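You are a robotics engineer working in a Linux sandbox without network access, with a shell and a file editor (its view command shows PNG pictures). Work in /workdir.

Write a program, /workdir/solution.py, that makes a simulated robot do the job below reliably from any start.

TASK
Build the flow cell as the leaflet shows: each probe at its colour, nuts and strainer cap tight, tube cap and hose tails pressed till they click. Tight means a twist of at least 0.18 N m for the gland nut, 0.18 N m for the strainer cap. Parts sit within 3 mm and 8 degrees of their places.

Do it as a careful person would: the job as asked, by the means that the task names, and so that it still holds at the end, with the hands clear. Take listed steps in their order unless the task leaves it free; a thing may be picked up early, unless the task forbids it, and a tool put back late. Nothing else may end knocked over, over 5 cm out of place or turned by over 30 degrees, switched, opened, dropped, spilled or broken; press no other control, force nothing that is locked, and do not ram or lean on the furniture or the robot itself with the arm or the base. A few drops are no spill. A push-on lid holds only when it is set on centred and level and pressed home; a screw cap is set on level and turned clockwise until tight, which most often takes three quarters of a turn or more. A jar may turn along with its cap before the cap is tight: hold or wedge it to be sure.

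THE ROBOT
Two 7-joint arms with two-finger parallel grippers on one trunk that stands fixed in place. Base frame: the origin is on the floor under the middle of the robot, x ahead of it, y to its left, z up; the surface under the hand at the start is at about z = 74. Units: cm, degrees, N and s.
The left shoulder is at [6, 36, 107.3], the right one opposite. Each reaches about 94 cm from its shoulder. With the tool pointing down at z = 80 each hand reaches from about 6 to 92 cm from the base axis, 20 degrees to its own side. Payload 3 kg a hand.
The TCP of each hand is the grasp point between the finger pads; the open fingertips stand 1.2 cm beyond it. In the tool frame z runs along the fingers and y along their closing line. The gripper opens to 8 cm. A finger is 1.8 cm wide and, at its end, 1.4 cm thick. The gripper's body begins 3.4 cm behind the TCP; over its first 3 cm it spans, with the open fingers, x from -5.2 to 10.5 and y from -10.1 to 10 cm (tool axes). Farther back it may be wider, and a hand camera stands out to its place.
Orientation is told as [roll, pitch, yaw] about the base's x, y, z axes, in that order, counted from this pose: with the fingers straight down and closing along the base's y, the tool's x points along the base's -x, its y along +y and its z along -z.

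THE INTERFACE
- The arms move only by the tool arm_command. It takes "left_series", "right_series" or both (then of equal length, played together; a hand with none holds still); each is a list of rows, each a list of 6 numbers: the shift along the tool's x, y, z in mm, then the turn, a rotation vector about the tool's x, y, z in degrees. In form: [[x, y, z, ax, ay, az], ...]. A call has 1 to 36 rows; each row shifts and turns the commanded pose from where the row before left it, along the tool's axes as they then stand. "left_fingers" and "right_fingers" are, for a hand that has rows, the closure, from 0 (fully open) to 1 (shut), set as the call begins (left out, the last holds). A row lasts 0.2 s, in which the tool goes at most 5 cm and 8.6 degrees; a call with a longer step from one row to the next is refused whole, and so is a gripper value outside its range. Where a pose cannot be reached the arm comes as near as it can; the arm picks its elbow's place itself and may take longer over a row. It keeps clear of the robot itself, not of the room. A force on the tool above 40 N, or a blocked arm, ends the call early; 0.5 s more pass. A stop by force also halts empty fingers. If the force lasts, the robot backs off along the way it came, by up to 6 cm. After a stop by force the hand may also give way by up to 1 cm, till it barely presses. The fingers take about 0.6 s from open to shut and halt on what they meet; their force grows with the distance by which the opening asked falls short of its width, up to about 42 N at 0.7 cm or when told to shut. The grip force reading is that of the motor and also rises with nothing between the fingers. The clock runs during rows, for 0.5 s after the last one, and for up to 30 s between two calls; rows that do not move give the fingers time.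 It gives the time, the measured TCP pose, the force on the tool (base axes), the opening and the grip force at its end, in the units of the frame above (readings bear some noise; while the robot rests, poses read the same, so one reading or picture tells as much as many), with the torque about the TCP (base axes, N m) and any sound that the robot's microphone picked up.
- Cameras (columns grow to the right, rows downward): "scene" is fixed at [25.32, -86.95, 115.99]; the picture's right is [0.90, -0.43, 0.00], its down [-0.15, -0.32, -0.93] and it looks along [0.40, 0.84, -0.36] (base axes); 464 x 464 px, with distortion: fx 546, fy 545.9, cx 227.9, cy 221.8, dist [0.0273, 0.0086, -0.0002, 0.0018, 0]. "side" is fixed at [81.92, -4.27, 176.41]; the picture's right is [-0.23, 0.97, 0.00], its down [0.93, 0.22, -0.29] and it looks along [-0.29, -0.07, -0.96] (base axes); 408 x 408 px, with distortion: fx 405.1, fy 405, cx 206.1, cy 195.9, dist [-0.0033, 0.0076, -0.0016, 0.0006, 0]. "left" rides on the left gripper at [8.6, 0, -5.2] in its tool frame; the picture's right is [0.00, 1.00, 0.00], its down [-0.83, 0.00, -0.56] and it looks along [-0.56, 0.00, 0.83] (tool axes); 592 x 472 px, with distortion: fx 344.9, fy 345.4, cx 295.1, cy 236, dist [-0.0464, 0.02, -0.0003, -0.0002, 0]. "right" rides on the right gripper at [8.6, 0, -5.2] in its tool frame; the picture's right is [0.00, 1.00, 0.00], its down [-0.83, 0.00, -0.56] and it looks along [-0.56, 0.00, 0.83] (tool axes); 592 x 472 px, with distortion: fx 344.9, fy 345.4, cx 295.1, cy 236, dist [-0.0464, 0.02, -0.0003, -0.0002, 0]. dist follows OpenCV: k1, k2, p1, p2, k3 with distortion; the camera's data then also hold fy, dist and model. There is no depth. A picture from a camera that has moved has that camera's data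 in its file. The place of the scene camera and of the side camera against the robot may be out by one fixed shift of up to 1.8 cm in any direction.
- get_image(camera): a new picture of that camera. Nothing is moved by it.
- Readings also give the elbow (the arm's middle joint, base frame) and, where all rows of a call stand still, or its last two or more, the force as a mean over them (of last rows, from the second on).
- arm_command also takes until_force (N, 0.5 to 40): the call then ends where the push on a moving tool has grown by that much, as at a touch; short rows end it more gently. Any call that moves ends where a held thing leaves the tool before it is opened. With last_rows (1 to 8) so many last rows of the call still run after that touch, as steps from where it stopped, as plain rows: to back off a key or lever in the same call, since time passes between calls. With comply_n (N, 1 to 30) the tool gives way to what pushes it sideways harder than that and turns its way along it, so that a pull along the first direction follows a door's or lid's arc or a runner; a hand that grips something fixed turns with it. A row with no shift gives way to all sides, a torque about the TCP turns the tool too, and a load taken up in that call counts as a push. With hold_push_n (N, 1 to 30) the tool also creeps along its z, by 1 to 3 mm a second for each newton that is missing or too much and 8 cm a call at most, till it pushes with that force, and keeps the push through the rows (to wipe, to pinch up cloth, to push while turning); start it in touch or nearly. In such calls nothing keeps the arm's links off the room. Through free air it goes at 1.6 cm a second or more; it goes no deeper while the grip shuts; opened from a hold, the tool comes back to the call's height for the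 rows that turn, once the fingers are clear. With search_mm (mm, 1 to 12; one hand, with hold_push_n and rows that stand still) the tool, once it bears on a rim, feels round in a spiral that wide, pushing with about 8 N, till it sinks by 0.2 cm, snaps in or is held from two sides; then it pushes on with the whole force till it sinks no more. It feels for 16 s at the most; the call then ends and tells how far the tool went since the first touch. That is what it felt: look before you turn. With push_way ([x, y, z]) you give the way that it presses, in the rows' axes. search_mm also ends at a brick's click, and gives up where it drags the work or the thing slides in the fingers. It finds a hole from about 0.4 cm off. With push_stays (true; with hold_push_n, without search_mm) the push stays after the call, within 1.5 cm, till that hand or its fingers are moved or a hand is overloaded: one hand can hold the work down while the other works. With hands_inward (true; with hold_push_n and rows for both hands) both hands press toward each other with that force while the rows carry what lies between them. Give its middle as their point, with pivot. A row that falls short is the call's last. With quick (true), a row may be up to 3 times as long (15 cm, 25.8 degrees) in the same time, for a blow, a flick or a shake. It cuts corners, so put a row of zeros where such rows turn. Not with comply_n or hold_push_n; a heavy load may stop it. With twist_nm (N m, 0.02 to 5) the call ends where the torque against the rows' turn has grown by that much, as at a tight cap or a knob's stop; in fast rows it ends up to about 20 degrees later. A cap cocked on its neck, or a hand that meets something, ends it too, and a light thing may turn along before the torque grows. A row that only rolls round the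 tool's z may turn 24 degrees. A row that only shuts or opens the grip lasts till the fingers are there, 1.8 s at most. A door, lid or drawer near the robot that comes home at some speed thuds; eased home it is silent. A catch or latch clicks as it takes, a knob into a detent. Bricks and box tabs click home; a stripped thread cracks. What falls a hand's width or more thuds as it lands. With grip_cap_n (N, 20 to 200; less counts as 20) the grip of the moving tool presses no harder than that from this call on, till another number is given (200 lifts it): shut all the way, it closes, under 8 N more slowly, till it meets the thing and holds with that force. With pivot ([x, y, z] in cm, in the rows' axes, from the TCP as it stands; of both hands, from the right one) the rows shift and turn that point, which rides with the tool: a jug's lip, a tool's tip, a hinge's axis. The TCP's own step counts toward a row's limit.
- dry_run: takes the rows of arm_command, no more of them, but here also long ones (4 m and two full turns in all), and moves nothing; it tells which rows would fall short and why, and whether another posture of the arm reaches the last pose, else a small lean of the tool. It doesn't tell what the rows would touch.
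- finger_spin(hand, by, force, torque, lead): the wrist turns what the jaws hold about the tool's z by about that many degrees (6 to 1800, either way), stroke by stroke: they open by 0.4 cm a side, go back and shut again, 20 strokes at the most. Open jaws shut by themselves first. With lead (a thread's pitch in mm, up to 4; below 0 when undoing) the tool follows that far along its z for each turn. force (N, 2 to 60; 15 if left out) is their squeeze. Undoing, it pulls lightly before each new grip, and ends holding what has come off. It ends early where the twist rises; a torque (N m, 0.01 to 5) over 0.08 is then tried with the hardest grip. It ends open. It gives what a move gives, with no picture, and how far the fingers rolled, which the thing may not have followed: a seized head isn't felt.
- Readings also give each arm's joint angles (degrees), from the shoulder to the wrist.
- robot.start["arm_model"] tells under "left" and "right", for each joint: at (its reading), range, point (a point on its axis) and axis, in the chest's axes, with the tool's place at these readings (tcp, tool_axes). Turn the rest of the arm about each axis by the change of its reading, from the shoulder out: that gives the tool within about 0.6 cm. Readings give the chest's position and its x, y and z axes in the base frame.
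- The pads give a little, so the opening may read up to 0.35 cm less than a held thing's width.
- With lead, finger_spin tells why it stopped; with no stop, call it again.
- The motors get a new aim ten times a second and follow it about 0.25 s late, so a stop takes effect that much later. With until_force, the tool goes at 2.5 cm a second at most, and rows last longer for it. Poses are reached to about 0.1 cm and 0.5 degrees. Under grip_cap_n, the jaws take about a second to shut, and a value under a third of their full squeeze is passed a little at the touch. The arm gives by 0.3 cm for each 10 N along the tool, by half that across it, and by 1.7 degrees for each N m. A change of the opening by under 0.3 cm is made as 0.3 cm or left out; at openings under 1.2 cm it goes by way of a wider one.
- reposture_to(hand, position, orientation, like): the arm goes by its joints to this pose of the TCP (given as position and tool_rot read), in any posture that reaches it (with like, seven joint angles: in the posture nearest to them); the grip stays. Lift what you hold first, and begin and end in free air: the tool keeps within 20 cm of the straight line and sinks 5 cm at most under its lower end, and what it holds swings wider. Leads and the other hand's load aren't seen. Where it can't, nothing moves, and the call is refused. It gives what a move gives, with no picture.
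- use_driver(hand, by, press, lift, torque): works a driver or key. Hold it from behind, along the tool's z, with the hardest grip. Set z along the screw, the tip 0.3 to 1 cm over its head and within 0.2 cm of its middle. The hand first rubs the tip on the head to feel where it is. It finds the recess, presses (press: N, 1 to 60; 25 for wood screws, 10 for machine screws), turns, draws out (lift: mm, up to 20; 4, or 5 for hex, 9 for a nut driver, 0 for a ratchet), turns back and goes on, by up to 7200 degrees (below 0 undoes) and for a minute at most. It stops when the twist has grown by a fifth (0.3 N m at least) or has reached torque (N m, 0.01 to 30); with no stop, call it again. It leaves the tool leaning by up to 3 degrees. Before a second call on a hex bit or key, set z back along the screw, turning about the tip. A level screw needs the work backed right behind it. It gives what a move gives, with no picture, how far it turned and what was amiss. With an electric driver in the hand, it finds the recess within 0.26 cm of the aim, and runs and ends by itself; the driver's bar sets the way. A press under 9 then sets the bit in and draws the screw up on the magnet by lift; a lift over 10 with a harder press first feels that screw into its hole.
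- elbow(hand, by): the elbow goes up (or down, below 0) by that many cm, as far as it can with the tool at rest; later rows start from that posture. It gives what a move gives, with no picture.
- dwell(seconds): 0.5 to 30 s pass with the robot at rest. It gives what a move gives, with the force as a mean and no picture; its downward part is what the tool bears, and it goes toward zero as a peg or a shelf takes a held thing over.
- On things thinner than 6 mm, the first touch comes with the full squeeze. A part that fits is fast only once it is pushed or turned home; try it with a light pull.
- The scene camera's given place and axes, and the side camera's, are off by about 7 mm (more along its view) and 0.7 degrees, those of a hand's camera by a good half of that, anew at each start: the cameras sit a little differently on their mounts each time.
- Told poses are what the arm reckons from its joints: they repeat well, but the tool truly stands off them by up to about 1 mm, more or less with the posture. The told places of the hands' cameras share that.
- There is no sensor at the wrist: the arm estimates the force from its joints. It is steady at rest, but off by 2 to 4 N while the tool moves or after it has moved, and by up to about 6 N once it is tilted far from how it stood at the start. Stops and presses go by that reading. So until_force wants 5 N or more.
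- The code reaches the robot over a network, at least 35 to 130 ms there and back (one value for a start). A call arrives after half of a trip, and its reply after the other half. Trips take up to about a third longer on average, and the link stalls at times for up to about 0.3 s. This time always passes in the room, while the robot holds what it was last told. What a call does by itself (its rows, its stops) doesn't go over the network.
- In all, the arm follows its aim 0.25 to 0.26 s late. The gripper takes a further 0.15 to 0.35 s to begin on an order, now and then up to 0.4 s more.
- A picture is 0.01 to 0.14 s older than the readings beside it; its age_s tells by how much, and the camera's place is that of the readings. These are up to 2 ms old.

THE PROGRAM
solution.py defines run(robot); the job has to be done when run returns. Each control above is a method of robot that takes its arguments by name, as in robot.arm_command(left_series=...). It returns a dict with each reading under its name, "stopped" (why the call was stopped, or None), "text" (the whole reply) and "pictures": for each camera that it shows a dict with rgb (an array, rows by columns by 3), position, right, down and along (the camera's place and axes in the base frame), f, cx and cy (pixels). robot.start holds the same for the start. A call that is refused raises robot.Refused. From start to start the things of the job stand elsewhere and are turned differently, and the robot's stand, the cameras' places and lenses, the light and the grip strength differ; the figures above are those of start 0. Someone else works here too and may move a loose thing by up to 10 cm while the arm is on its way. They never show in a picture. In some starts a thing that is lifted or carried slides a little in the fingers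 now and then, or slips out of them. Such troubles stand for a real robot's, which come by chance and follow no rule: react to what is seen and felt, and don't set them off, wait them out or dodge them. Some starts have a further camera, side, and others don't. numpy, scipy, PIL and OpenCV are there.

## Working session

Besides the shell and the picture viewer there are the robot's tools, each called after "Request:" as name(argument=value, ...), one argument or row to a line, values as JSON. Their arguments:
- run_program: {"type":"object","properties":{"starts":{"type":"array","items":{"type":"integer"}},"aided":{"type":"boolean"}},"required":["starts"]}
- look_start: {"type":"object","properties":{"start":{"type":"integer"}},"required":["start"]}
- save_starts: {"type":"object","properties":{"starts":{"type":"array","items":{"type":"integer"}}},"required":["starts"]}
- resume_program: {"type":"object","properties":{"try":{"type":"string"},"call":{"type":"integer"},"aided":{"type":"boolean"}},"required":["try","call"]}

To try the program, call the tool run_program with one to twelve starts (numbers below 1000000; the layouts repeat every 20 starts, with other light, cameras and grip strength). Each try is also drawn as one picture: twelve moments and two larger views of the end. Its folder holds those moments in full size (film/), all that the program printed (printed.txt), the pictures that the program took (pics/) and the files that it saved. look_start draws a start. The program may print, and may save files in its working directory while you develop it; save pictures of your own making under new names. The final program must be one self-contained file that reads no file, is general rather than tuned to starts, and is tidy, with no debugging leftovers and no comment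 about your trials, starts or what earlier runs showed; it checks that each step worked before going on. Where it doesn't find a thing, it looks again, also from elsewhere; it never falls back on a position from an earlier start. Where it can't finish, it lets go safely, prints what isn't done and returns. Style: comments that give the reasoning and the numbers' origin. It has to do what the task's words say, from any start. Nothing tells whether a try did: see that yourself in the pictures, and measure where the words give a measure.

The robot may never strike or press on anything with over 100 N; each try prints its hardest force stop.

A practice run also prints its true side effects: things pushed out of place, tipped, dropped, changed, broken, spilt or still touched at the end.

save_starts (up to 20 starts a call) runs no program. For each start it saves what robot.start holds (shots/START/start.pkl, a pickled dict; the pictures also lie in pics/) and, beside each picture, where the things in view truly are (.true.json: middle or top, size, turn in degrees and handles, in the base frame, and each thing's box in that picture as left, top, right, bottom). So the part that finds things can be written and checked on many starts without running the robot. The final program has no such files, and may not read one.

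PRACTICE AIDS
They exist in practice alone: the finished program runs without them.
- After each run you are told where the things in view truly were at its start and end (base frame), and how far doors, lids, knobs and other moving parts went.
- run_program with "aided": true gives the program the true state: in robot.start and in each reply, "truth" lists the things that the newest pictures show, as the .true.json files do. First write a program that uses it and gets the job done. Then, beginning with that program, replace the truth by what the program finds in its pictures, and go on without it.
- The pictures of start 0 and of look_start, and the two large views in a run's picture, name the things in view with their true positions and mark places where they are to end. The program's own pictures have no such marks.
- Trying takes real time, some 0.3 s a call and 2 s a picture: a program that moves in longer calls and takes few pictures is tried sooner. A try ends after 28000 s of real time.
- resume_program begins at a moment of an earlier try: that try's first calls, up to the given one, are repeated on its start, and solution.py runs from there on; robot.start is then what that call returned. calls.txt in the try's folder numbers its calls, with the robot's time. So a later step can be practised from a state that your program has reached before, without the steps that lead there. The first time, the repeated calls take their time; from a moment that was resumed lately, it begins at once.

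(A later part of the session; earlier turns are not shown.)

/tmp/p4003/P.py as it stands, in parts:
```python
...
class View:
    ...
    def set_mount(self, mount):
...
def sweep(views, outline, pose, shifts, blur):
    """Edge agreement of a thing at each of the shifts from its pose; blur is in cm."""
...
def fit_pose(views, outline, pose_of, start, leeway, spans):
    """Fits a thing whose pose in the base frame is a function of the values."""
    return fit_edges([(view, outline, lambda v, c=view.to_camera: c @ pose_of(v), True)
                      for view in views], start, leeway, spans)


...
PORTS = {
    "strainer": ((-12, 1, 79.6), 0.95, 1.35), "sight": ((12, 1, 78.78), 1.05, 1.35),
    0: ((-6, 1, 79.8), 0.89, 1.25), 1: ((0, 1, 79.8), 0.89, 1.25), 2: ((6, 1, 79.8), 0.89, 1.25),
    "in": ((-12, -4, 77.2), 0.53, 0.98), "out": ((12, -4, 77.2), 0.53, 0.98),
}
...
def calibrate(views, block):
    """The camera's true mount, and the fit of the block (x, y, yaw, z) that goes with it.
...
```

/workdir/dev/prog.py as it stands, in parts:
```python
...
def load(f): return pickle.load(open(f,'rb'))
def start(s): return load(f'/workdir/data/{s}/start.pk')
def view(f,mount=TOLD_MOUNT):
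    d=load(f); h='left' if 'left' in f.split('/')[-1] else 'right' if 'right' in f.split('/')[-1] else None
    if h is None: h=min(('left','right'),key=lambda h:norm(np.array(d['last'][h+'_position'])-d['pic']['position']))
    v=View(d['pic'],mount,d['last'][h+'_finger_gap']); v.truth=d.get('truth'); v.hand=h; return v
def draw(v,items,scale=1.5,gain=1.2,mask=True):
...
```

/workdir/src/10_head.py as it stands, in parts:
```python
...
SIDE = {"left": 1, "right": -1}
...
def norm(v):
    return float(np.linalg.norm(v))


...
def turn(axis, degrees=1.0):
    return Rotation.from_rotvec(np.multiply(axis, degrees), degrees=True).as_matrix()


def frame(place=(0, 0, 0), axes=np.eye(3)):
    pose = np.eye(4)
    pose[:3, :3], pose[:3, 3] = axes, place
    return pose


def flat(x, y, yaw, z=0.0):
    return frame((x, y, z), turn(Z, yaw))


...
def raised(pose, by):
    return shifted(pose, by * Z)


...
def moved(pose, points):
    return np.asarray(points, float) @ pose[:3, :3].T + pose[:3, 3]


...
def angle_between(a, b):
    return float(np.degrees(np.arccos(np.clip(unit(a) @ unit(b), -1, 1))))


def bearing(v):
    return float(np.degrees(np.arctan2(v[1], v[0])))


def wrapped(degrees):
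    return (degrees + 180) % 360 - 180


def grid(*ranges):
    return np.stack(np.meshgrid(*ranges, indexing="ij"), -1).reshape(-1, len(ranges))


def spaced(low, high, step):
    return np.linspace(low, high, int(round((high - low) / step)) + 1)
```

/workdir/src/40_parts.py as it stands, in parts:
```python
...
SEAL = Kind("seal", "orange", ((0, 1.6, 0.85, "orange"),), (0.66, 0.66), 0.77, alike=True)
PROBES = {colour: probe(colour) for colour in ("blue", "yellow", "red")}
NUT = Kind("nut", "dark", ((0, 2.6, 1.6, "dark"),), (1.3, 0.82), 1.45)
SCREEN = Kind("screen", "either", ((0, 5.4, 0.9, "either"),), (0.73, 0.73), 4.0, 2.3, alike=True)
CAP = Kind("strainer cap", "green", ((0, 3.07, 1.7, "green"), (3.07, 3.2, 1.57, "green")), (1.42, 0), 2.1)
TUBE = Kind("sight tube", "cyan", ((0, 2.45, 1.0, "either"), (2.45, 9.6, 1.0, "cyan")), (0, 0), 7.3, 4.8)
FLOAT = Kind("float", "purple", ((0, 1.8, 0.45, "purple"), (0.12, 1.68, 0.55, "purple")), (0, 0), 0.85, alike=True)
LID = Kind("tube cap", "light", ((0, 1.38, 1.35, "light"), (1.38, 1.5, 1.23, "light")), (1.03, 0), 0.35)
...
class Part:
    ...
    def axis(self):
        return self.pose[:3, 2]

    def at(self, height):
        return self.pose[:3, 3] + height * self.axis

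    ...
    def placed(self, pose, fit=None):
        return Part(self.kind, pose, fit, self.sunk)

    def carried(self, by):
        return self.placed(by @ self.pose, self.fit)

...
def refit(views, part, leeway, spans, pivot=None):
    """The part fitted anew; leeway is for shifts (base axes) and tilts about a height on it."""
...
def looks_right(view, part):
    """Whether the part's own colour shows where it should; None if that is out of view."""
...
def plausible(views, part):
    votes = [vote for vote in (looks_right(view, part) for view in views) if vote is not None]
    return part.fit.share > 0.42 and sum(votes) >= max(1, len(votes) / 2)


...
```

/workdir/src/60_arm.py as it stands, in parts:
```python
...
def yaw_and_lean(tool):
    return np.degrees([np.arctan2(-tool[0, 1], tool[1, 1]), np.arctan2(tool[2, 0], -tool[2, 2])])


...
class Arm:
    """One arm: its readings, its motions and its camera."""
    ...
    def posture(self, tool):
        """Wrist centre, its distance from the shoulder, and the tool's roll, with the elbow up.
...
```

```bash
cd /workdir; cat runs/010_*/printed.txt | cut -c1-260; cat > dev/t13.py <<'E'
from prog import *
import re
R=start(20)
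rows=[]
for s in range(56,62):
    a=Arm(None,'left' if s%2 else 'right',R)
    for g,t in load(f'runs/010_start{s}/dry.pk'):
        w,span,roll,bend=a.posture(g); top=a.posture(raised(g,14)); yaw,lean=yaw_and_lean(g)
        rel=wrapped(bearing(g[:3,2])-bearing(g[:3,3]-a.shoulder)) if abs(lean)>1 else 0
        rows.append((span,top[1],roll,top[2],bend,lean,rel,'every row' in t,re.sub(r'.*\(row','',t)[:110]))
print(sum(r[7] for r in rows),len(rows))
for r in sorted(rows,key=lambda r:r[8][:14]):
    if not r[7]: print(np.round(r[:7]),r[8])
ok=np.array([r[:7] for r in rows if r[7]]); print('ok max span',np.sort(ok[:,0])[-8:],'roll',np.sort(ok[:,2])[[0,1,2,3,4,5,-6,-5,-4,-3,-2,-1]],'bend',np.sort(ok[:,4])[:20])
print('real')
for s in range(56,62):
    a=Arm(None,'left' if s%2 else 'right',R)
    for g,p,j,el,msg,text,f,dt in load(f'runs/010_start{s}/log.pk'):
        w,span,roll,bend=a.posture(g); yaw,lean=yaw_and_lean(g); rel=wrapped(bearing(g[:3,2])-bearing(g[:3,3]-a.shoulder)) if abs(lean)>1 else 0
        if msg or abs(roll-j[6])>14 or norm(p[:3,3]-g[:3,3])>.25 or norm(f)>6 or abs(j[2])>60: print(s,np.round([span,roll,bend,lean,rel]),j.round(),p[:3,3]-g[:3,3],f,round(dt,1),msg)
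E
python3 dev/t13.py
```

```text
533 540
[  47.   30. -185.    4.   14.  -24.   -2.]  3: joint 7 at its end (1 is at the shoulder); short by 0.8 cm and 10.0 degrees; another posture of the arm re
[  43.   27. -183.   20.   19.  -24.    8.]  3: joint 7 at its end (1 is at the shoulder); short by 0.3 cm and 4.0 degrees; another posture of the arm rea
[  42.   26. -183.   37.   17.  -24.  -14.]  4: joint 7 at its end (1 is at the shoulder); short by 6.9 cm and 88.0 degrees; another posture of the arm re
[  73.   72. -213. -214.   93.  -12.  145.]  5: joint 7 at its end (1 is at the shoulder); short by 4.7 cm and 0.0 degrees; no clear posture reaches the l
[ 73.  72. -85. -87.  82.  24. -85.]  5: the arm is stretched; short by 3.5 cm and 0.0 degrees; no clear posture reaches the last pose from here; i
[  73.   72. -145. -144.   92.  -12. -143.]  5: the arm is stretched; short by 3.5 cm and 0.0 degrees; no clear posture reaches the last pose from here; i
[ 73.  72.  31.  35. 122.  46. 146.]  5: the arm is stretched; short by 3.5 cm and 0.0 degrees; no clear posture reaches the last pose from here; i
ok max span [71.27 71.31 71.66 71.84 71.89 71.97 71.99 72.22] roll [-224.39 -224.32 -223.89 -222.57 -222.12 -220.73  132.53  133.42  133.58  133.6   134.54  134.54] bend [ 5.84  6.22  6.62  6.98  7.16  7.63  7.98  8.24  8.49  8.83  8.92  9.06  9.31  9.54  9.56  9.57  9.67 10.01 10.1  10.34]
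real
56 [  44. -165.   32.   12.  -11.] [ -26.   18.   25.  132.  -24.   22. -151.] [ 0.03 -0.06  0.02] [0.7 1.1 0. ] 7.0 
56 [ 31. -93.  27.  24. -48.] [-20.   0.  -1. 153. -60.  20. -78.] [-0.   -0.13 -0.05] [ 0.3  1.6 -0.9] 3.2 
56 [ 36. -55.  40.  46. -53.] [ 14.   6.   6. 145. -89.  39. -41.] [-0.01 -0.1  -0.01] [0.5 2.8 1.3] 3.3 
56 [  35. -124.   16.   24.  -26.] [  -1.    7.   -0.  146.  -62.    9. -100.] [-0.02 -0.16  0.01] [0.3 0.7 0.1] 1.5 
57 [ 60. -81.  48.  46.  55.] [ 30.  42.  14.  92. -76.  49. -67.] [-0.   -0.15 -0.11] [ 0.4  2.1 -0.2] 7.3 
57 [ 46.   1.  18. -24.   0.] [ 25.  23.  10. 127. -22.   7.  18.] [ 0.05 -0.05 -0.13] [ 2.2  0.8 -1.3] 4.2 
57 [ 61. -50.  62.   0.   0.] [  8.  40.  24.  91. -19.  52. -39.] [ 0.04 -0.25 -0.12] [ 0.2  1.  -1. ] 3.0 
58 [  57. -130.   59.    0.    0.] [  21.   38.   35.  100.  -27.   50. -114.] [0.05 0.   0.07] [-0.8 -2.5  1.5] 7.5 
58 [  42. -169.   30.   12.   -8.] [  -1.   16.   33.  135.  -27.   21. -151.] [-0.    0.01  0.1 ] [ 2.3 -2.5  1.4] 4.0 
58 [34. 51. 21. 46. 30.] [  0.   4. -16. 147. 119.  26.  36.] [-0.03  0.01  0.08] [ 2.  -0.3  2. ] 8.7 
59 [  53. -177.   40.   12.    2.] [ -38.   31.   27.  111.  -26.   31. -160.] [ 0.05 -0.09 -0.01] [ 1.  -0.3  0.4] 7.1 
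59 [  58. -182.   30.   24.   -1.] [  28.   41.   20.   98.  -29.   21. -162.] [-0.07 -0.02  0.01] [0.4 1.6 0.6] 3.0 
59 [ 47. -36.  37. -12. -28.] [ 42.  22. -24. 124.  30.  28. -51.] [-0.03 -0.07 -0.  ] [ 0.8 -0.1  1.1] 2.1 
59 [  56.   26.   80.   24. -146.] [ 37.  35. -39. 103.  33.  75.  10.] [0.03 0.   0.04] [ 1.1 -0.3 -1.7] 2.6 
59 [  63.   31.  105.   46. -138.] [  7.  50. -36.  80.  44. 104.  15.] [ 0.04 -0.12  0.05] [-0.3  2.4 -1. ] 1.6 
59 [34.  3.  5. 46.  1.] [109.  42. -84. 156. 147.  29.  73.] [ 0.02 -0.07  0.04] [ 2.7 -0.5  2.6] 8.4 
59 [ 58. -65.  64.  12. 106.] [ 94.  46. -50.  99.  27.  55. -86.] [ 0.05 -0.08  0.04] [ 2.6 -1.7 -0.7] 2.0 
59 [ 43.  26.   9.  46. -13.] [ 91.  42. -74. 141. 132.  40.  69.] [ 0.02 -0.19 -0.  ] [-0.2 -1.6  2.6] 7.4 
59 [ 70.  -1.  66. -12.  -1.] [ 66.  73. -51.  47.  53.  64. -16.] [ 0.04 -0.08  0.03] [-0.1  1.4 -0.5] 5.8 
59 [ 60.  64.  70.  46. -82.] [ 44.  54. -52.  91.  86.  88.  49.] [ 0.04 -0.24  0.12] [-0.1  2.   1.4] 4.0 
59 [64. 79. 68.  0.  0.] [ 68.  67. -64.  76.  60.  73.  54.] [ 0.05 -0.14  0.02] [ 0.8  1.1 -0.4] 2.0 
59 [ 45. -52.  47.   0.   0.] [101.  30. -62. 128.  40.  44. -80.] [-0.02 -0.25  0.05] [ 1.   0.2 -0.9] 4.2 
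59 [ 45.  68.  51.  12. -99.] [ 75.  49. -78. 125.  67.  69.  34.] [ 0.02 -0.2   0.18] [-0.9 -0.8 -0.1] 4.8 
59 [ 56. -25.  98.  46. 140.] [ 52.  53. -62. 105.  15.  85. -51.] [ 0.1  -0.16  0.12] [ 1.4 -2.  -3.6] 3.4 
60 [ 52. -82.  27.  46. -36.] [ 38.  31.   8. 109. -93.  29. -63.] [0.15 0.05 0.06] [ 0.5  0.8 -1.9] 7.5 
60 [ 56. -67.  41. -24.  46.] [ 13.  40.  36. 104.  -6.  27. -50.] [ 0.11  0.02 -0.06] [-0.7 -1.   0. ] 4.2 
60 [37. 88. 34. 24. 57.] [  1.   6.  -9. 144.  54.  26.  74.] [ 0.01  0.03 -0.06] [0.8 1.7 0.3] 4.7 
60 [  59. -163.   73.  -12.  161.] [ -11.   45.   48.   96.  -30.   66. -144.] [ 0.14 -0.03  0.11] [-0.2 -1.9  1.4] 7.0 
61 [  26. -187.    4.   24.   -4.] [ -88.   22.   81.  154.  -92.   12. -115.] [-0.02  0.   -0.01] [ 0.7  0.1 -2.6] 4.2 
61 [ 70. -28.  78.   0.   0.] [ 24.  67.  46.  53. -44.  74. -13.] [-0.09 -0.11 -0.09] [-0.5 -0.1 -1.5] 3.7 
61 [  61. -159.   87.  -24. -153.] [ -42.   65.   70.   89.  -44.   87. -129.] [-0.02  0.06 -0.03] [ 1.1 -3.4  0.8] 3.4 
61 [51. 99. 52.  0.  0.] [  0.  27.  32. 116. -21.  42. 114.] [-0.05 -0.06  0.04] [ 1.6  0.8 -2.2] 6.4 
61 [ 56.  81.  58.  12. -89.] [  8.  37.  39. 105. -14.  46.  97.] [-0.09 -0.06 -0.07] [ 1.6  1.7 -0.7] 3.2 
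61 [ 47.  69.  10.  46. -19.] [-67.  49.  66. 131.  41. -26.  97.] [ 0.08 -0.01 -0.02] [-0.3  0.6 -3.1] 4.0 
61 [  55. -186.   27.   24.   -3.] [ -19.   65.   68.  101.  -84.   46. -140.] [ 0.01 -0.04  0.02] [ 1.6  1.3 -0.8] 10.8 
61 [ 32. -21.   8. -24.  -8.] [-67.  14.  50. 148. -65.   1.  41.] [ 0.11 -0.03  0.07] [-0.4 -0.5 -2.7] 6.0 
61 [ 69. -30. 116.  46. 145.] [-18.  62.  39.  59. -48. 115. -14.] [ 0.05 -0.04  0.14] [ 0.7 -2.8 -2.4] 2.6 
61 [  50. -160.   17.   46.    7.] [ -25.   49.   53.  108. -121.   27.  -87.] [ 0.03 -0.   -0.  ] [ 1.6  0.5 -2.3] 5.0 
61 [ 35.  11.   9. -24.   4.] [-33.  14.  36. 143. -65.   5.  57.] [0.08 0.02 0.07] [ 1.   0.9 -2.1] 5.7 
```

```bash
cd /workdir
grep -h -A4 "hover lid\|hover float" runs/006_*/printed.txt | cut -c1-150 | head -34
cat > src/45_close.py <<'E'
def relocate(views, part):
    """A loose part measured from close by, or None if it is no longer there like that."""
    shifts = grid(spaced(-1.2, 1.2, 0.1), spaced(-1.2, 1.2, 0.1), [0])
    tried = []
    for heading in (0, -10, 10, -20, 20) if part.lying else (0,):
        turned = part.carried(frame(part.middle, turn(Z, heading)) @ frame(-part.middle))
        scores = sweep(views, part.outline, turned.pose, shifts, 0.08)
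        tried.append((scores.max(), turned.carried(frame(shifts[scores.argmax()]))))
    part = max(tried, key=lambda pair: pair[0])[1]
    leeway = (0.3, 0.3, 0.12, 6, 6) if part.lying else (0.3, 0.3, 0.05, 1, 1)
    part = refit(views, part, leeway, (6, 4, 3, 2))
    return part if plausible(views, part) else None


def refit_held(view, held):
    """A part measured in the fingers, in the tool frame.

    The pads leave it free only to slide and to swing in their own plane. From one picture a
    slide along the line of sight hardly shows; then the one along the tool is the likelier.
    """
    pivot = held.at(np.clip((0.5 * Z - held.at(0)) @ held.axis, 0, held.kind.length))

    def slid(v):
        return frame(pivot + v[:3], turn(Y, v[3])) @ frame(-pivot) @ held.pose

    def fitted(start):
        fit = fit_pose([view], held.outline, lambda v: view.tool @ slid(v), start,
                       (0.05, 0.02, 0.15, 1.0 if held.kind.stubby else 3.0), (6, 4, 3, 2))
        return held.placed(slid(fit.values), fit)

    shifts = grid(spaced(-0.9, 0.9, 0.1), [0], spaced(-0.8, 2.0, 0.1))
    swings = spaced(-42, 42, 6)
    scores = np.array([sweep([view], held.outline, view.tool @ slid(np.append(0 * Z, swing)),
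                             shifts @ view.tool[:3, :3].T, 0.06) for swing in swings])
    swing, shift = np.unravel_index(scores.argmax(), scores.shape)
    near, far = fitted(np.zeros(4)), fitted([*shifts[shift], swings[swing]])
    best = far if far.fit.evidence > near.fit.evidence + 0.12 * near.fit.seen else near
    return best if best.fit.share > 0.35 else held


def find_in_port(views, part, depth):
    """A part at its place in a port, or up to depth above it; None if it is not there."""
    shifts = grid([0], [0], spaced(-0.2, depth, 0.1))
    scores = sweep(views, part.outline, part.pose, shifts, 0.08)
    fits = [refit(views, part.placed(raised(part.pose, rise)), (0.04, 0.04, 0.3, 1.5, 1.5), (6, 4, 3, 2))
            for rise in (0, shifts[scores.argmax(), 2])]
    return max((fit for fit in fits if plausible(views, fit)), key=lambda fit: fit.fit.evidence, default=None)


E
cat > dev/t14.py <<'E'
from prog import *
import os
SE={'seal0':(SEAL,0,1.9,79.1,.75),'seal1':(SEAL,1,1.9,79.1,.75),'seal2':(SEAL,2,1.9,79.1,.75),'acidity':(PROBES['blue'],0,7,76.45,4.25),'oxygen':(PROBES['yellow'],1,7,76.45,4.25),'conductivity':(PROBES['red'],2,7,76.45,4.25),
'nut0':(NUT,0,3.1,78.9,-1),'nut1':(NUT,1,3.1,78.9,-1),'nut2':(NUT,2,3.1,78.9,-1),'screen':(SCREEN,'strainer',5.6,75.8,3.85),'cap':(CAP,'strainer',3.7,78.45,-1),'tube':(TUBE,'sight',8.5,75.8,3.05),'float':(FLOAT,'sight',2.1,78.4,-1),'lid':(LID,'sight',1.55,84.45,-1)}
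for s in map(int,sys.argv[1:]):
    D=f'runs/006_start{s}'; M={}; ims=[]; ims2=[]
    for h in SIDE:
        x=load(f'{D}/{h}_cal.pk'); vs=[view(f'{D}/{h}_c{i}.pkl') for i in range(4)]
        M[h]=calibrate(vs,(x[0],x[1],np.degrees(x[2]))); print(h,M[h][1].share)
    for n,(k,port,g,home,sunk) in SE.items():
        v=view(f'{D}/{n}_hover.pkl'); v.set_mount(M[v.hand][0]); blk=flat(*M[v.hand][1].values[:3])
        held=Part(k,frame((0,0,g),turn(Y,180))); t=time.time(); H=refit_held(v,held); t=time.time()-t
        line=f'{n:12s} gap {v.gap:.1f} held {H.at(0)-held.at(0)} ang {np.degrees(np.arctan2(H.axis[0],-H.axis[2])):.1f} share {H.fit.share if H.fit else -1:.2f} n{H.fit.seen if H.fit else 0:.0f} {t:.1f}s'
        ims.append(draw(v,[(H.outline,v.tool@H.pose)],1.0,mask=False)[130:400,186:406])
        v=view(f'{D}/{n}_done.pkl',M[v.hand][0]); p0=Part(k,frame((*moved(blk,PORTS[port][0])[:2],home)),None,sunk)
        p=find_in_port([v],p0,4); q=p or refit([v],p0,(.04,.04,.3,1.5,1.5),(6,4,3,2))
        line+=f' | done {"ok" if p else "NO"} {q.at(0)-p0.at(0)} tilt {angle_between(q.axis,Z):.1f} share {q.fit.share:.2f} n{q.fit.seen:.0f} {looks_right(v,q)}'
        ims2.append(draw(v,[(q.outline,q.pose)],1.0,mask=False)[60:330,186:406]); print(line)
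    cv2.imwrite(f'/tmp/h{s}.png',np.vstack([np.hstack(ims[:7]),np.hstack(ims[7:]),np.hstack(ims2[:7]),np.hstack(ims2[7:])]))
E
export OMP_NUM_THREADS=1; python3 dev/t14.py 11 > /tmp/a.txt 2>&1 & python3 dev/t14.py 17 2 > /tmp/b.txt 2>&1; wait; cat /tmp/a.txt /tmp/b.txt
```

```text
hover float    t564 [-0.12 -0.07  1.47] [0.2, -0.4, 0.0] F [-1.4, 0.4, 2.3] T [-0.16, -0.29, -0.11] gap 1.01 22.3  {'stops so far': '2, the hardest at
  down         t567 [-0.09 -0.05 -0.61] [0.2, -0.4, 0.0] F [0.3, 0.2, 1.7] T [-0.13, -0.13, -0.11] gap 1.01 22.1  {'stops so far': '2, the hardest at 
  truth [('sight tube', [51.0, -18.5, 80.6], 0), ('meter float', [51.1, -18.4, 79.3], 0)]
at lid         t575 [0.02 0.03 0.25] [-0.1, -0.5, 0.0] F [-3.1, 1.5, 6.5] T [-0.41, -0.17, 0.12] gap 4.1 0.0  {'stops so far': '2, the hardest at 40 N
  grip         t576 [ 0.03 -0.14  0.22] [-0.3, -0.5, -0.2] F [-3.3, -0.4, 7.5] T [-0.3, -0.16, 0.13] gap 2.57 44.7  {'stops so far': '2, the hardest a
--
hover lid      t581 [-0.13 -0.03  1.45] [0.0, -0.3, 0.0] F [0.0, 0.9, 1.9] T [-0.23, -0.07, 0.1] gap 2.57 45.4  {'stops so far': '2, the hardest at 40
  down         t586 [ 0.   -0.07 -1.04] [0.0, -0.3, 0.0] F [-2.2, 0.1, 3.8] T [0.04, -0.24, -0.05] gap 2.57 44.7 stopped in row 13 (right hand): the f
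  press        t590 [ 0.23  0.05 -1.41] [0.1, -0.7, 0.0] F [-2.3, 0.1, 5.0] T [0.01, -0.05, -0.09] gap 2.55 45.3 stopped in row 20 (right hand): the f
  truth [('sight tube', [51.0, -18.5, 80.6], 0), ('meter float', [50.9, -18.5, 79.3], 0), ('tube cap', [51.0, -18.5, 85.2], 0)]
--
hover float    t597 [-0.22  0.09  1.42] [0.0, 0.0, 0.1] F [0.3, 0.9, -1.3] T [0.11, -0.09, 0.1] gap 0.99 19.8  
  down         t600 [-0.16  0.08 -0.69] [0.0, 0.0, 0.2] F [-0.2, 0.4, -0.9] T [-0.05, -0.08, 0.1] gap 0.99 19.1  
   resync [-0.16  0.06 -0.15]
  truth [('sight tube', [70.4, 1.0, 80.6], 0), ('meter float', [70.4, 0.9, 79.3], 0)]
   resync [-0.11  0.    0.19]
--
hover lid      t615 [0.04 0.01 1.46] [0.0, 0.0, 0.2] F [0.1, 0.8, -1.6] T [0.02, -0.21, 0.0] gap 2.58 41.2  {'stops so far': '1, the hardest at 40 N'}
  down         t619 [ 0.08  0.03 -0.96] [0.0, 0.1, 0.2] F [-0.3, 0.8, -0.7] T [0.18, -0.02, -0.13] gap 2.58 41.0 stopped in row 13 (right hand): the f
  press        t624 [ 0.34  0.2  -1.15] [0.3, -0.7, 0.2] F [-2.7, -0.8, 26.3] T [0.05, 0.08, -0.05] gap 2.58 40.9  {'heard': 'snap', 'stops so far': '
  truth [('sight tube', [70.3, 1.0, 80.6], 0), ('meter float', [70.3, 0.9, 79.3], 0), ('tube cap', [70.3, 1.0, 85.2], 0)]
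--
hover float    t634 [ 0.12 -0.02  1.16] [-0.4, 0.1, -0.1] F [-0.1, -1.6, 1.6] T [0.24, 0.03, 0.03] gap 0.99 18.5  
  down         t637 [ 0.14  0.02 -0.93] [-0.4, 0.1, -0.1] F [0.2, -0.5, 2.4] T [0.13, 0.06, 0.05] gap 0.99 19.1  
   resync [ 0.16  0.05 -0.33]
  truth [('sight tube', [45.7, -4.6, 80.6], 0), ('meter float', [45.8, -4.5, 79.3], 0)]
at lid         t645 [ 0.05 -0.04  0.08] [-0.1, 0.0, 0.0] F [-1.0, -0.5, 2.2] T [0.17, 0.03, 0.05] gap 4.1 0.1  
--
hover lid      t652 [-0.08 -0.06  1.57] [0.0, 0.0, 0.0] F [0.4, -1.1, 0.6] T [0.26, 0.02, 0.08] gap 2.56 36.3  
  down         t657 [-0.01  0.05 -1.17] [-0.1, 0.0, 0.0] F [-0.7, -1.0, 2.5] T [0.16, -0.04, 0.01] gap 2.56 36.1 stopped in row 13 (right hand): the f
  press        t661 [ 0.07  0.03 -1.39] [-0.1, -0.5, 0.0] F [-0.2, -0.9, 3.3] T [0.15, -0.03, 0.07] gap 2.56 36.1 stopped in row 18 (right hand): the 
  truth [('sight tube', [45.7, -4.6, 80.6], 0), ('meter float', [45.8, -4.6, 79.3], 0), ('tube cap', [45.7, -4.6, 85.2], 0)]
left 0.8967524871513447
right 0.7440929938666545
seal0        gap 1.7 held [-0.04 -0.01  0.02] ang 0.2 share 0.56 n49 0.1s | done ok [-0.   -0.01  0.07] tilt 0.5 share 0.87 n44 True
seal1        gap 1.6 held [-0.68  0.01  0.9 ] ang 0.1 share 0.36 n57 0.1s | done ok [-0.    0.03 -0.05] tilt 0.6 share 0.87 n43 True
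seal2        gap 1.6 held [-0.05 -0.   -0.09] ang 0.4 share 0.53 n45 0.1s | done ok [-0.   -0.01  0.03] tilt 0.4 share 0.87 n44 True
acidity      gap 1.5 held [-0.19 -0.01  0.01] ang 1.7 share 0.76 n87 0.2s | done ok [ 0.09 -0.02  0.17] tilt 0.9 share 0.91 n67 True
oxygen       gap 1.5 held [-0.18 -0.02 -0.04] ang 1.7 share 0.75 n87 0.2s | done ok [ 0.07 -0.02  0.12] tilt 0.7 share 0.90 n67 True
conductivity gap 1.5 held [-0.59  0.03 -0.05] ang 5.2 share 0.76 n83 0.2s | done NO [-0.01 -0.05  0.21] tilt 0.6 share 0.23 n65 True
nut0         gap 3.1 held [-0.06 -0.    0.05] ang -0.2 share 0.80 n88 0.1s | done ok [-0.09 -0.01 -0.14] tilt 1.4 share 0.69 n107 True
nut1         gap 3.1 held [-0.06 -0.   -0.02] ang -0.3 share 0.83 n88 0.1s | done ok [-0.09  0.02 -0.04] tilt 1.8 share 0.63 n107 True
nut2         gap 3.1 held [-0.04 -0.01 -0.04] ang -0.2 share 0.84 n87 0.1s | done ok [0.07 0.02 0.13] tilt 0.3 share 0.82 n107 True
screen       gap 1.7 held [-0.2  -0.01  0.66] ang -1.0 share 0.54 n51 0.1s | done ok [-0.03  0.04 -0.17] tilt 1.6 share 0.85 n35 True
cap          gap 0.0 held [0. 0. 0.] ang 0.0 share -1.00 n0 0.1s | done NO [-0.    0.   -0.01] tilt 0.0 share 0.01 n100 False
tube         gap 2.0 held [-0.25 -0.02  0.  ] ang 1.7 share 0.66 n93 0.1s | done ok [-0.01 -0.11 -0.03] tilt 0.7 share 0.55 n83 True
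float        gap 1.0 held [-0.02 -0.01  0.04] ang 0.2 share 0.65 n25 0.1s | done NO [-0.    0.   -0.09] tilt 0.2 share 0.07 n35 False
lid          gap 2.6 held [-0.58  0.01 -0.21] ang -18.3 share 0.38 n42 0.1s | done NO [-0.01  0.01  0.07] tilt 0.3 share 0.39 n70 True
left 0.8913839207347212
right 0.7244241842201802
seal0        gap 1.6 held [-0.04  0.   -0.04] ang 0.6 share 0.48 n48 0.1s | done ok [0.   0.04 0.02] tilt 0.5 share 0.87 n43 True
seal1        gap 1.6 held [0. 0. 0.] ang 0.0 share -1.00 n0 0.1s | done ok [-0.01  0.01 -0.07] tilt 0.3 share 0.85 n44 True
seal2        gap 0.0 held [0. 0. 0.] ang 0.0 share -1.00 n0 0.1s | done NO [-0.   -0.   -0.03] tilt 0.2 share 0.06 n44 False
acidity      gap 1.5 held [-0.09  0.05  0.01] ang 0.9 share 0.63 n87 0.1s | done ok [0.03 0.02 0.07] tilt 0.3 share 0.93 n65 True
oxygen       gap 1.5 held [-0.    0.02  0.03] ang 0.3 share 0.77 n85 0.1s | done ok [ 0.    0.03 -0.09] tilt 0.4 share 0.86 n68 True
conductivity gap 1.5 held [-0.23  0.03 -0.04] ang 2.0 share 0.81 n82 0.1s | done ok [ 0.02  0.01 -0.71] tilt 0.5 share 0.90 n68 True
nut0         gap 3.0 held [-0.46  0.01  0.24] ang -1.0 share 0.68 n88 0.1s | done ok [-0.02 -0.08 -0.14] tilt 1.8 share 0.66 n107 True
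nut1         gap 3.1 held [-0.12  0.01  0.07] ang -0.0 share 0.70 n88 0.1s | done ok [-0.06 -0.04 -0.12] tilt 1.9 share 0.67 n107 True
nut2         gap 3.0 held [0.05 0.   0.13] ang -0.6 share 0.82 n87 0.1s | done ok [ 0.01 -0.11  0.04] tilt 2.0 share 0.63 n107 True
screen       gap 1.7 held [-0.03 -0.    0.02] ang 0.0 share 0.65 n48 0.1s | done ok [-0.03  0.02 -0.2 ] tilt 1.0 share 0.78 n35 True
cap          gap 3.3 held [0.06 0.   0.15] ang -0.2 share 0.78 n79 0.1s | done ok [0.01 0.04 0.16] tilt 0.8 share 0.83 n102 True
tube         gap 2.0 held [-0.2   0.03 -0.08] ang 1.4 share 0.62 n92 0.1s | done ok [-0.03 -0.03  0.03] tilt 0.5 share 0.79 n83 True
float        gap 1.0 held [-0.02  0.01 -0.1 ] ang 0.1 share 0.58 n23 0.1s | done NO [-0.   -0.01 -0.03] tilt 0.0 share 0.06 n36 False
lid          gap 2.6 held [0. 0. 0.] ang 0.0 share -1.00 n0 0.1s | done ok [-0.01  0.    0.1 ] tilt 0.2 share 0.52 n71 True
left 0.8648577390992842
right 0.7558668251023303
seal0        gap 1.7 held [-0.39 -0.01  0.18] ang 0.2 share 0.57 n54 0.1s | done ok [-0.01 -0.01  0.04] tilt 0.5 share 0.85 n44 True
seal1        gap 1.6 held [-0.32 -0.02  0.71] ang -0.6 share 0.46 n56 0.1s | done ok [-0.01 -0.02 -0.04] tilt 0.3 share 0.85 n44 True
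seal2        gap 1.7 held [-0.03 -0.01 -0.01] ang 0.8 share 0.49 n49 0.1s | done ok [-0.    0.02  0.03] tilt 0.1 share 0.86 n44 True
acidity      gap 1.5 held [0.07 0.04 0.01] ang -0.3 share 0.48 n83 0.1s | done ok [ 0.07 -0.02  0.11] tilt 0.6 share 0.84 n68 True
oxygen       gap 1.5 held [0.15 0.03 0.09] ang -1.1 share 0.49 n84 0.1s | done ok [0.03 0.03 0.02] tilt 0.5 share 0.83 n67 True
conductivity gap 1.5 held [-0.26  0.01 -0.14] ang 2.1 share 0.57 n81 0.1s | done ok [0.02 0.06 0.11] tilt 0.2 share 0.69 n67 True
nut0         gap 3.0 held [-0.09 -0.01  0.04] ang 0.1 share 0.74 n88 0.1s | done ok [-0.03 -0.09 -0.12] tilt 1.7 share 0.63 n107 True
nut1         gap 3.0 held [ 0.07 -0.01  0.12] ang -0.5 share 0.73 n87 0.1s | done ok [-0.01  0.08  0.26] tilt 1.4 share 0.49 n107 True
nut2         gap 0.0 held [0. 0. 0.] ang 0.0 share -1.00 n0 0.1s | done NO [-0.03 -0.02  0.05] tilt 0.3 share 0.19 n76 False
screen       gap 1.7 held [-0.02 -0.01  0.07] ang 0.1 share 0.71 n48 0.1s | done ok [-0.02  0.03 -0.07] tilt 1.3 share 0.80 n35 True
cap          gap 3.3 held [-0.12 -0.02 -0.03] ang 1.1 share 0.77 n77 0.1s | done ok [ 0.06 -0.03 -0.08] tilt 1.1 share 0.90 n99 True
tube         gap 2.0 held [-0.07 -0.02  0.03] ang 0.4 share 0.52 n99 0.1s | done ok [ 0.04  0.07 -0.  ] tilt 0.7 share 0.70 n83 True
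float        gap 1.0 held [-0.01 -0.02 -0.02] ang 0.1 share 0.66 n23 0.1s | done NO [0.   0.01 0.08] tilt 0.2 share 0.07 n35 False
lid          gap 2.6 held [0. 0. 0.] ang 0.0 share -1.00 n0 0.1s | done ok [-0.01  0.01  0.05] tilt 0.0 share 0.66 n70 True
```

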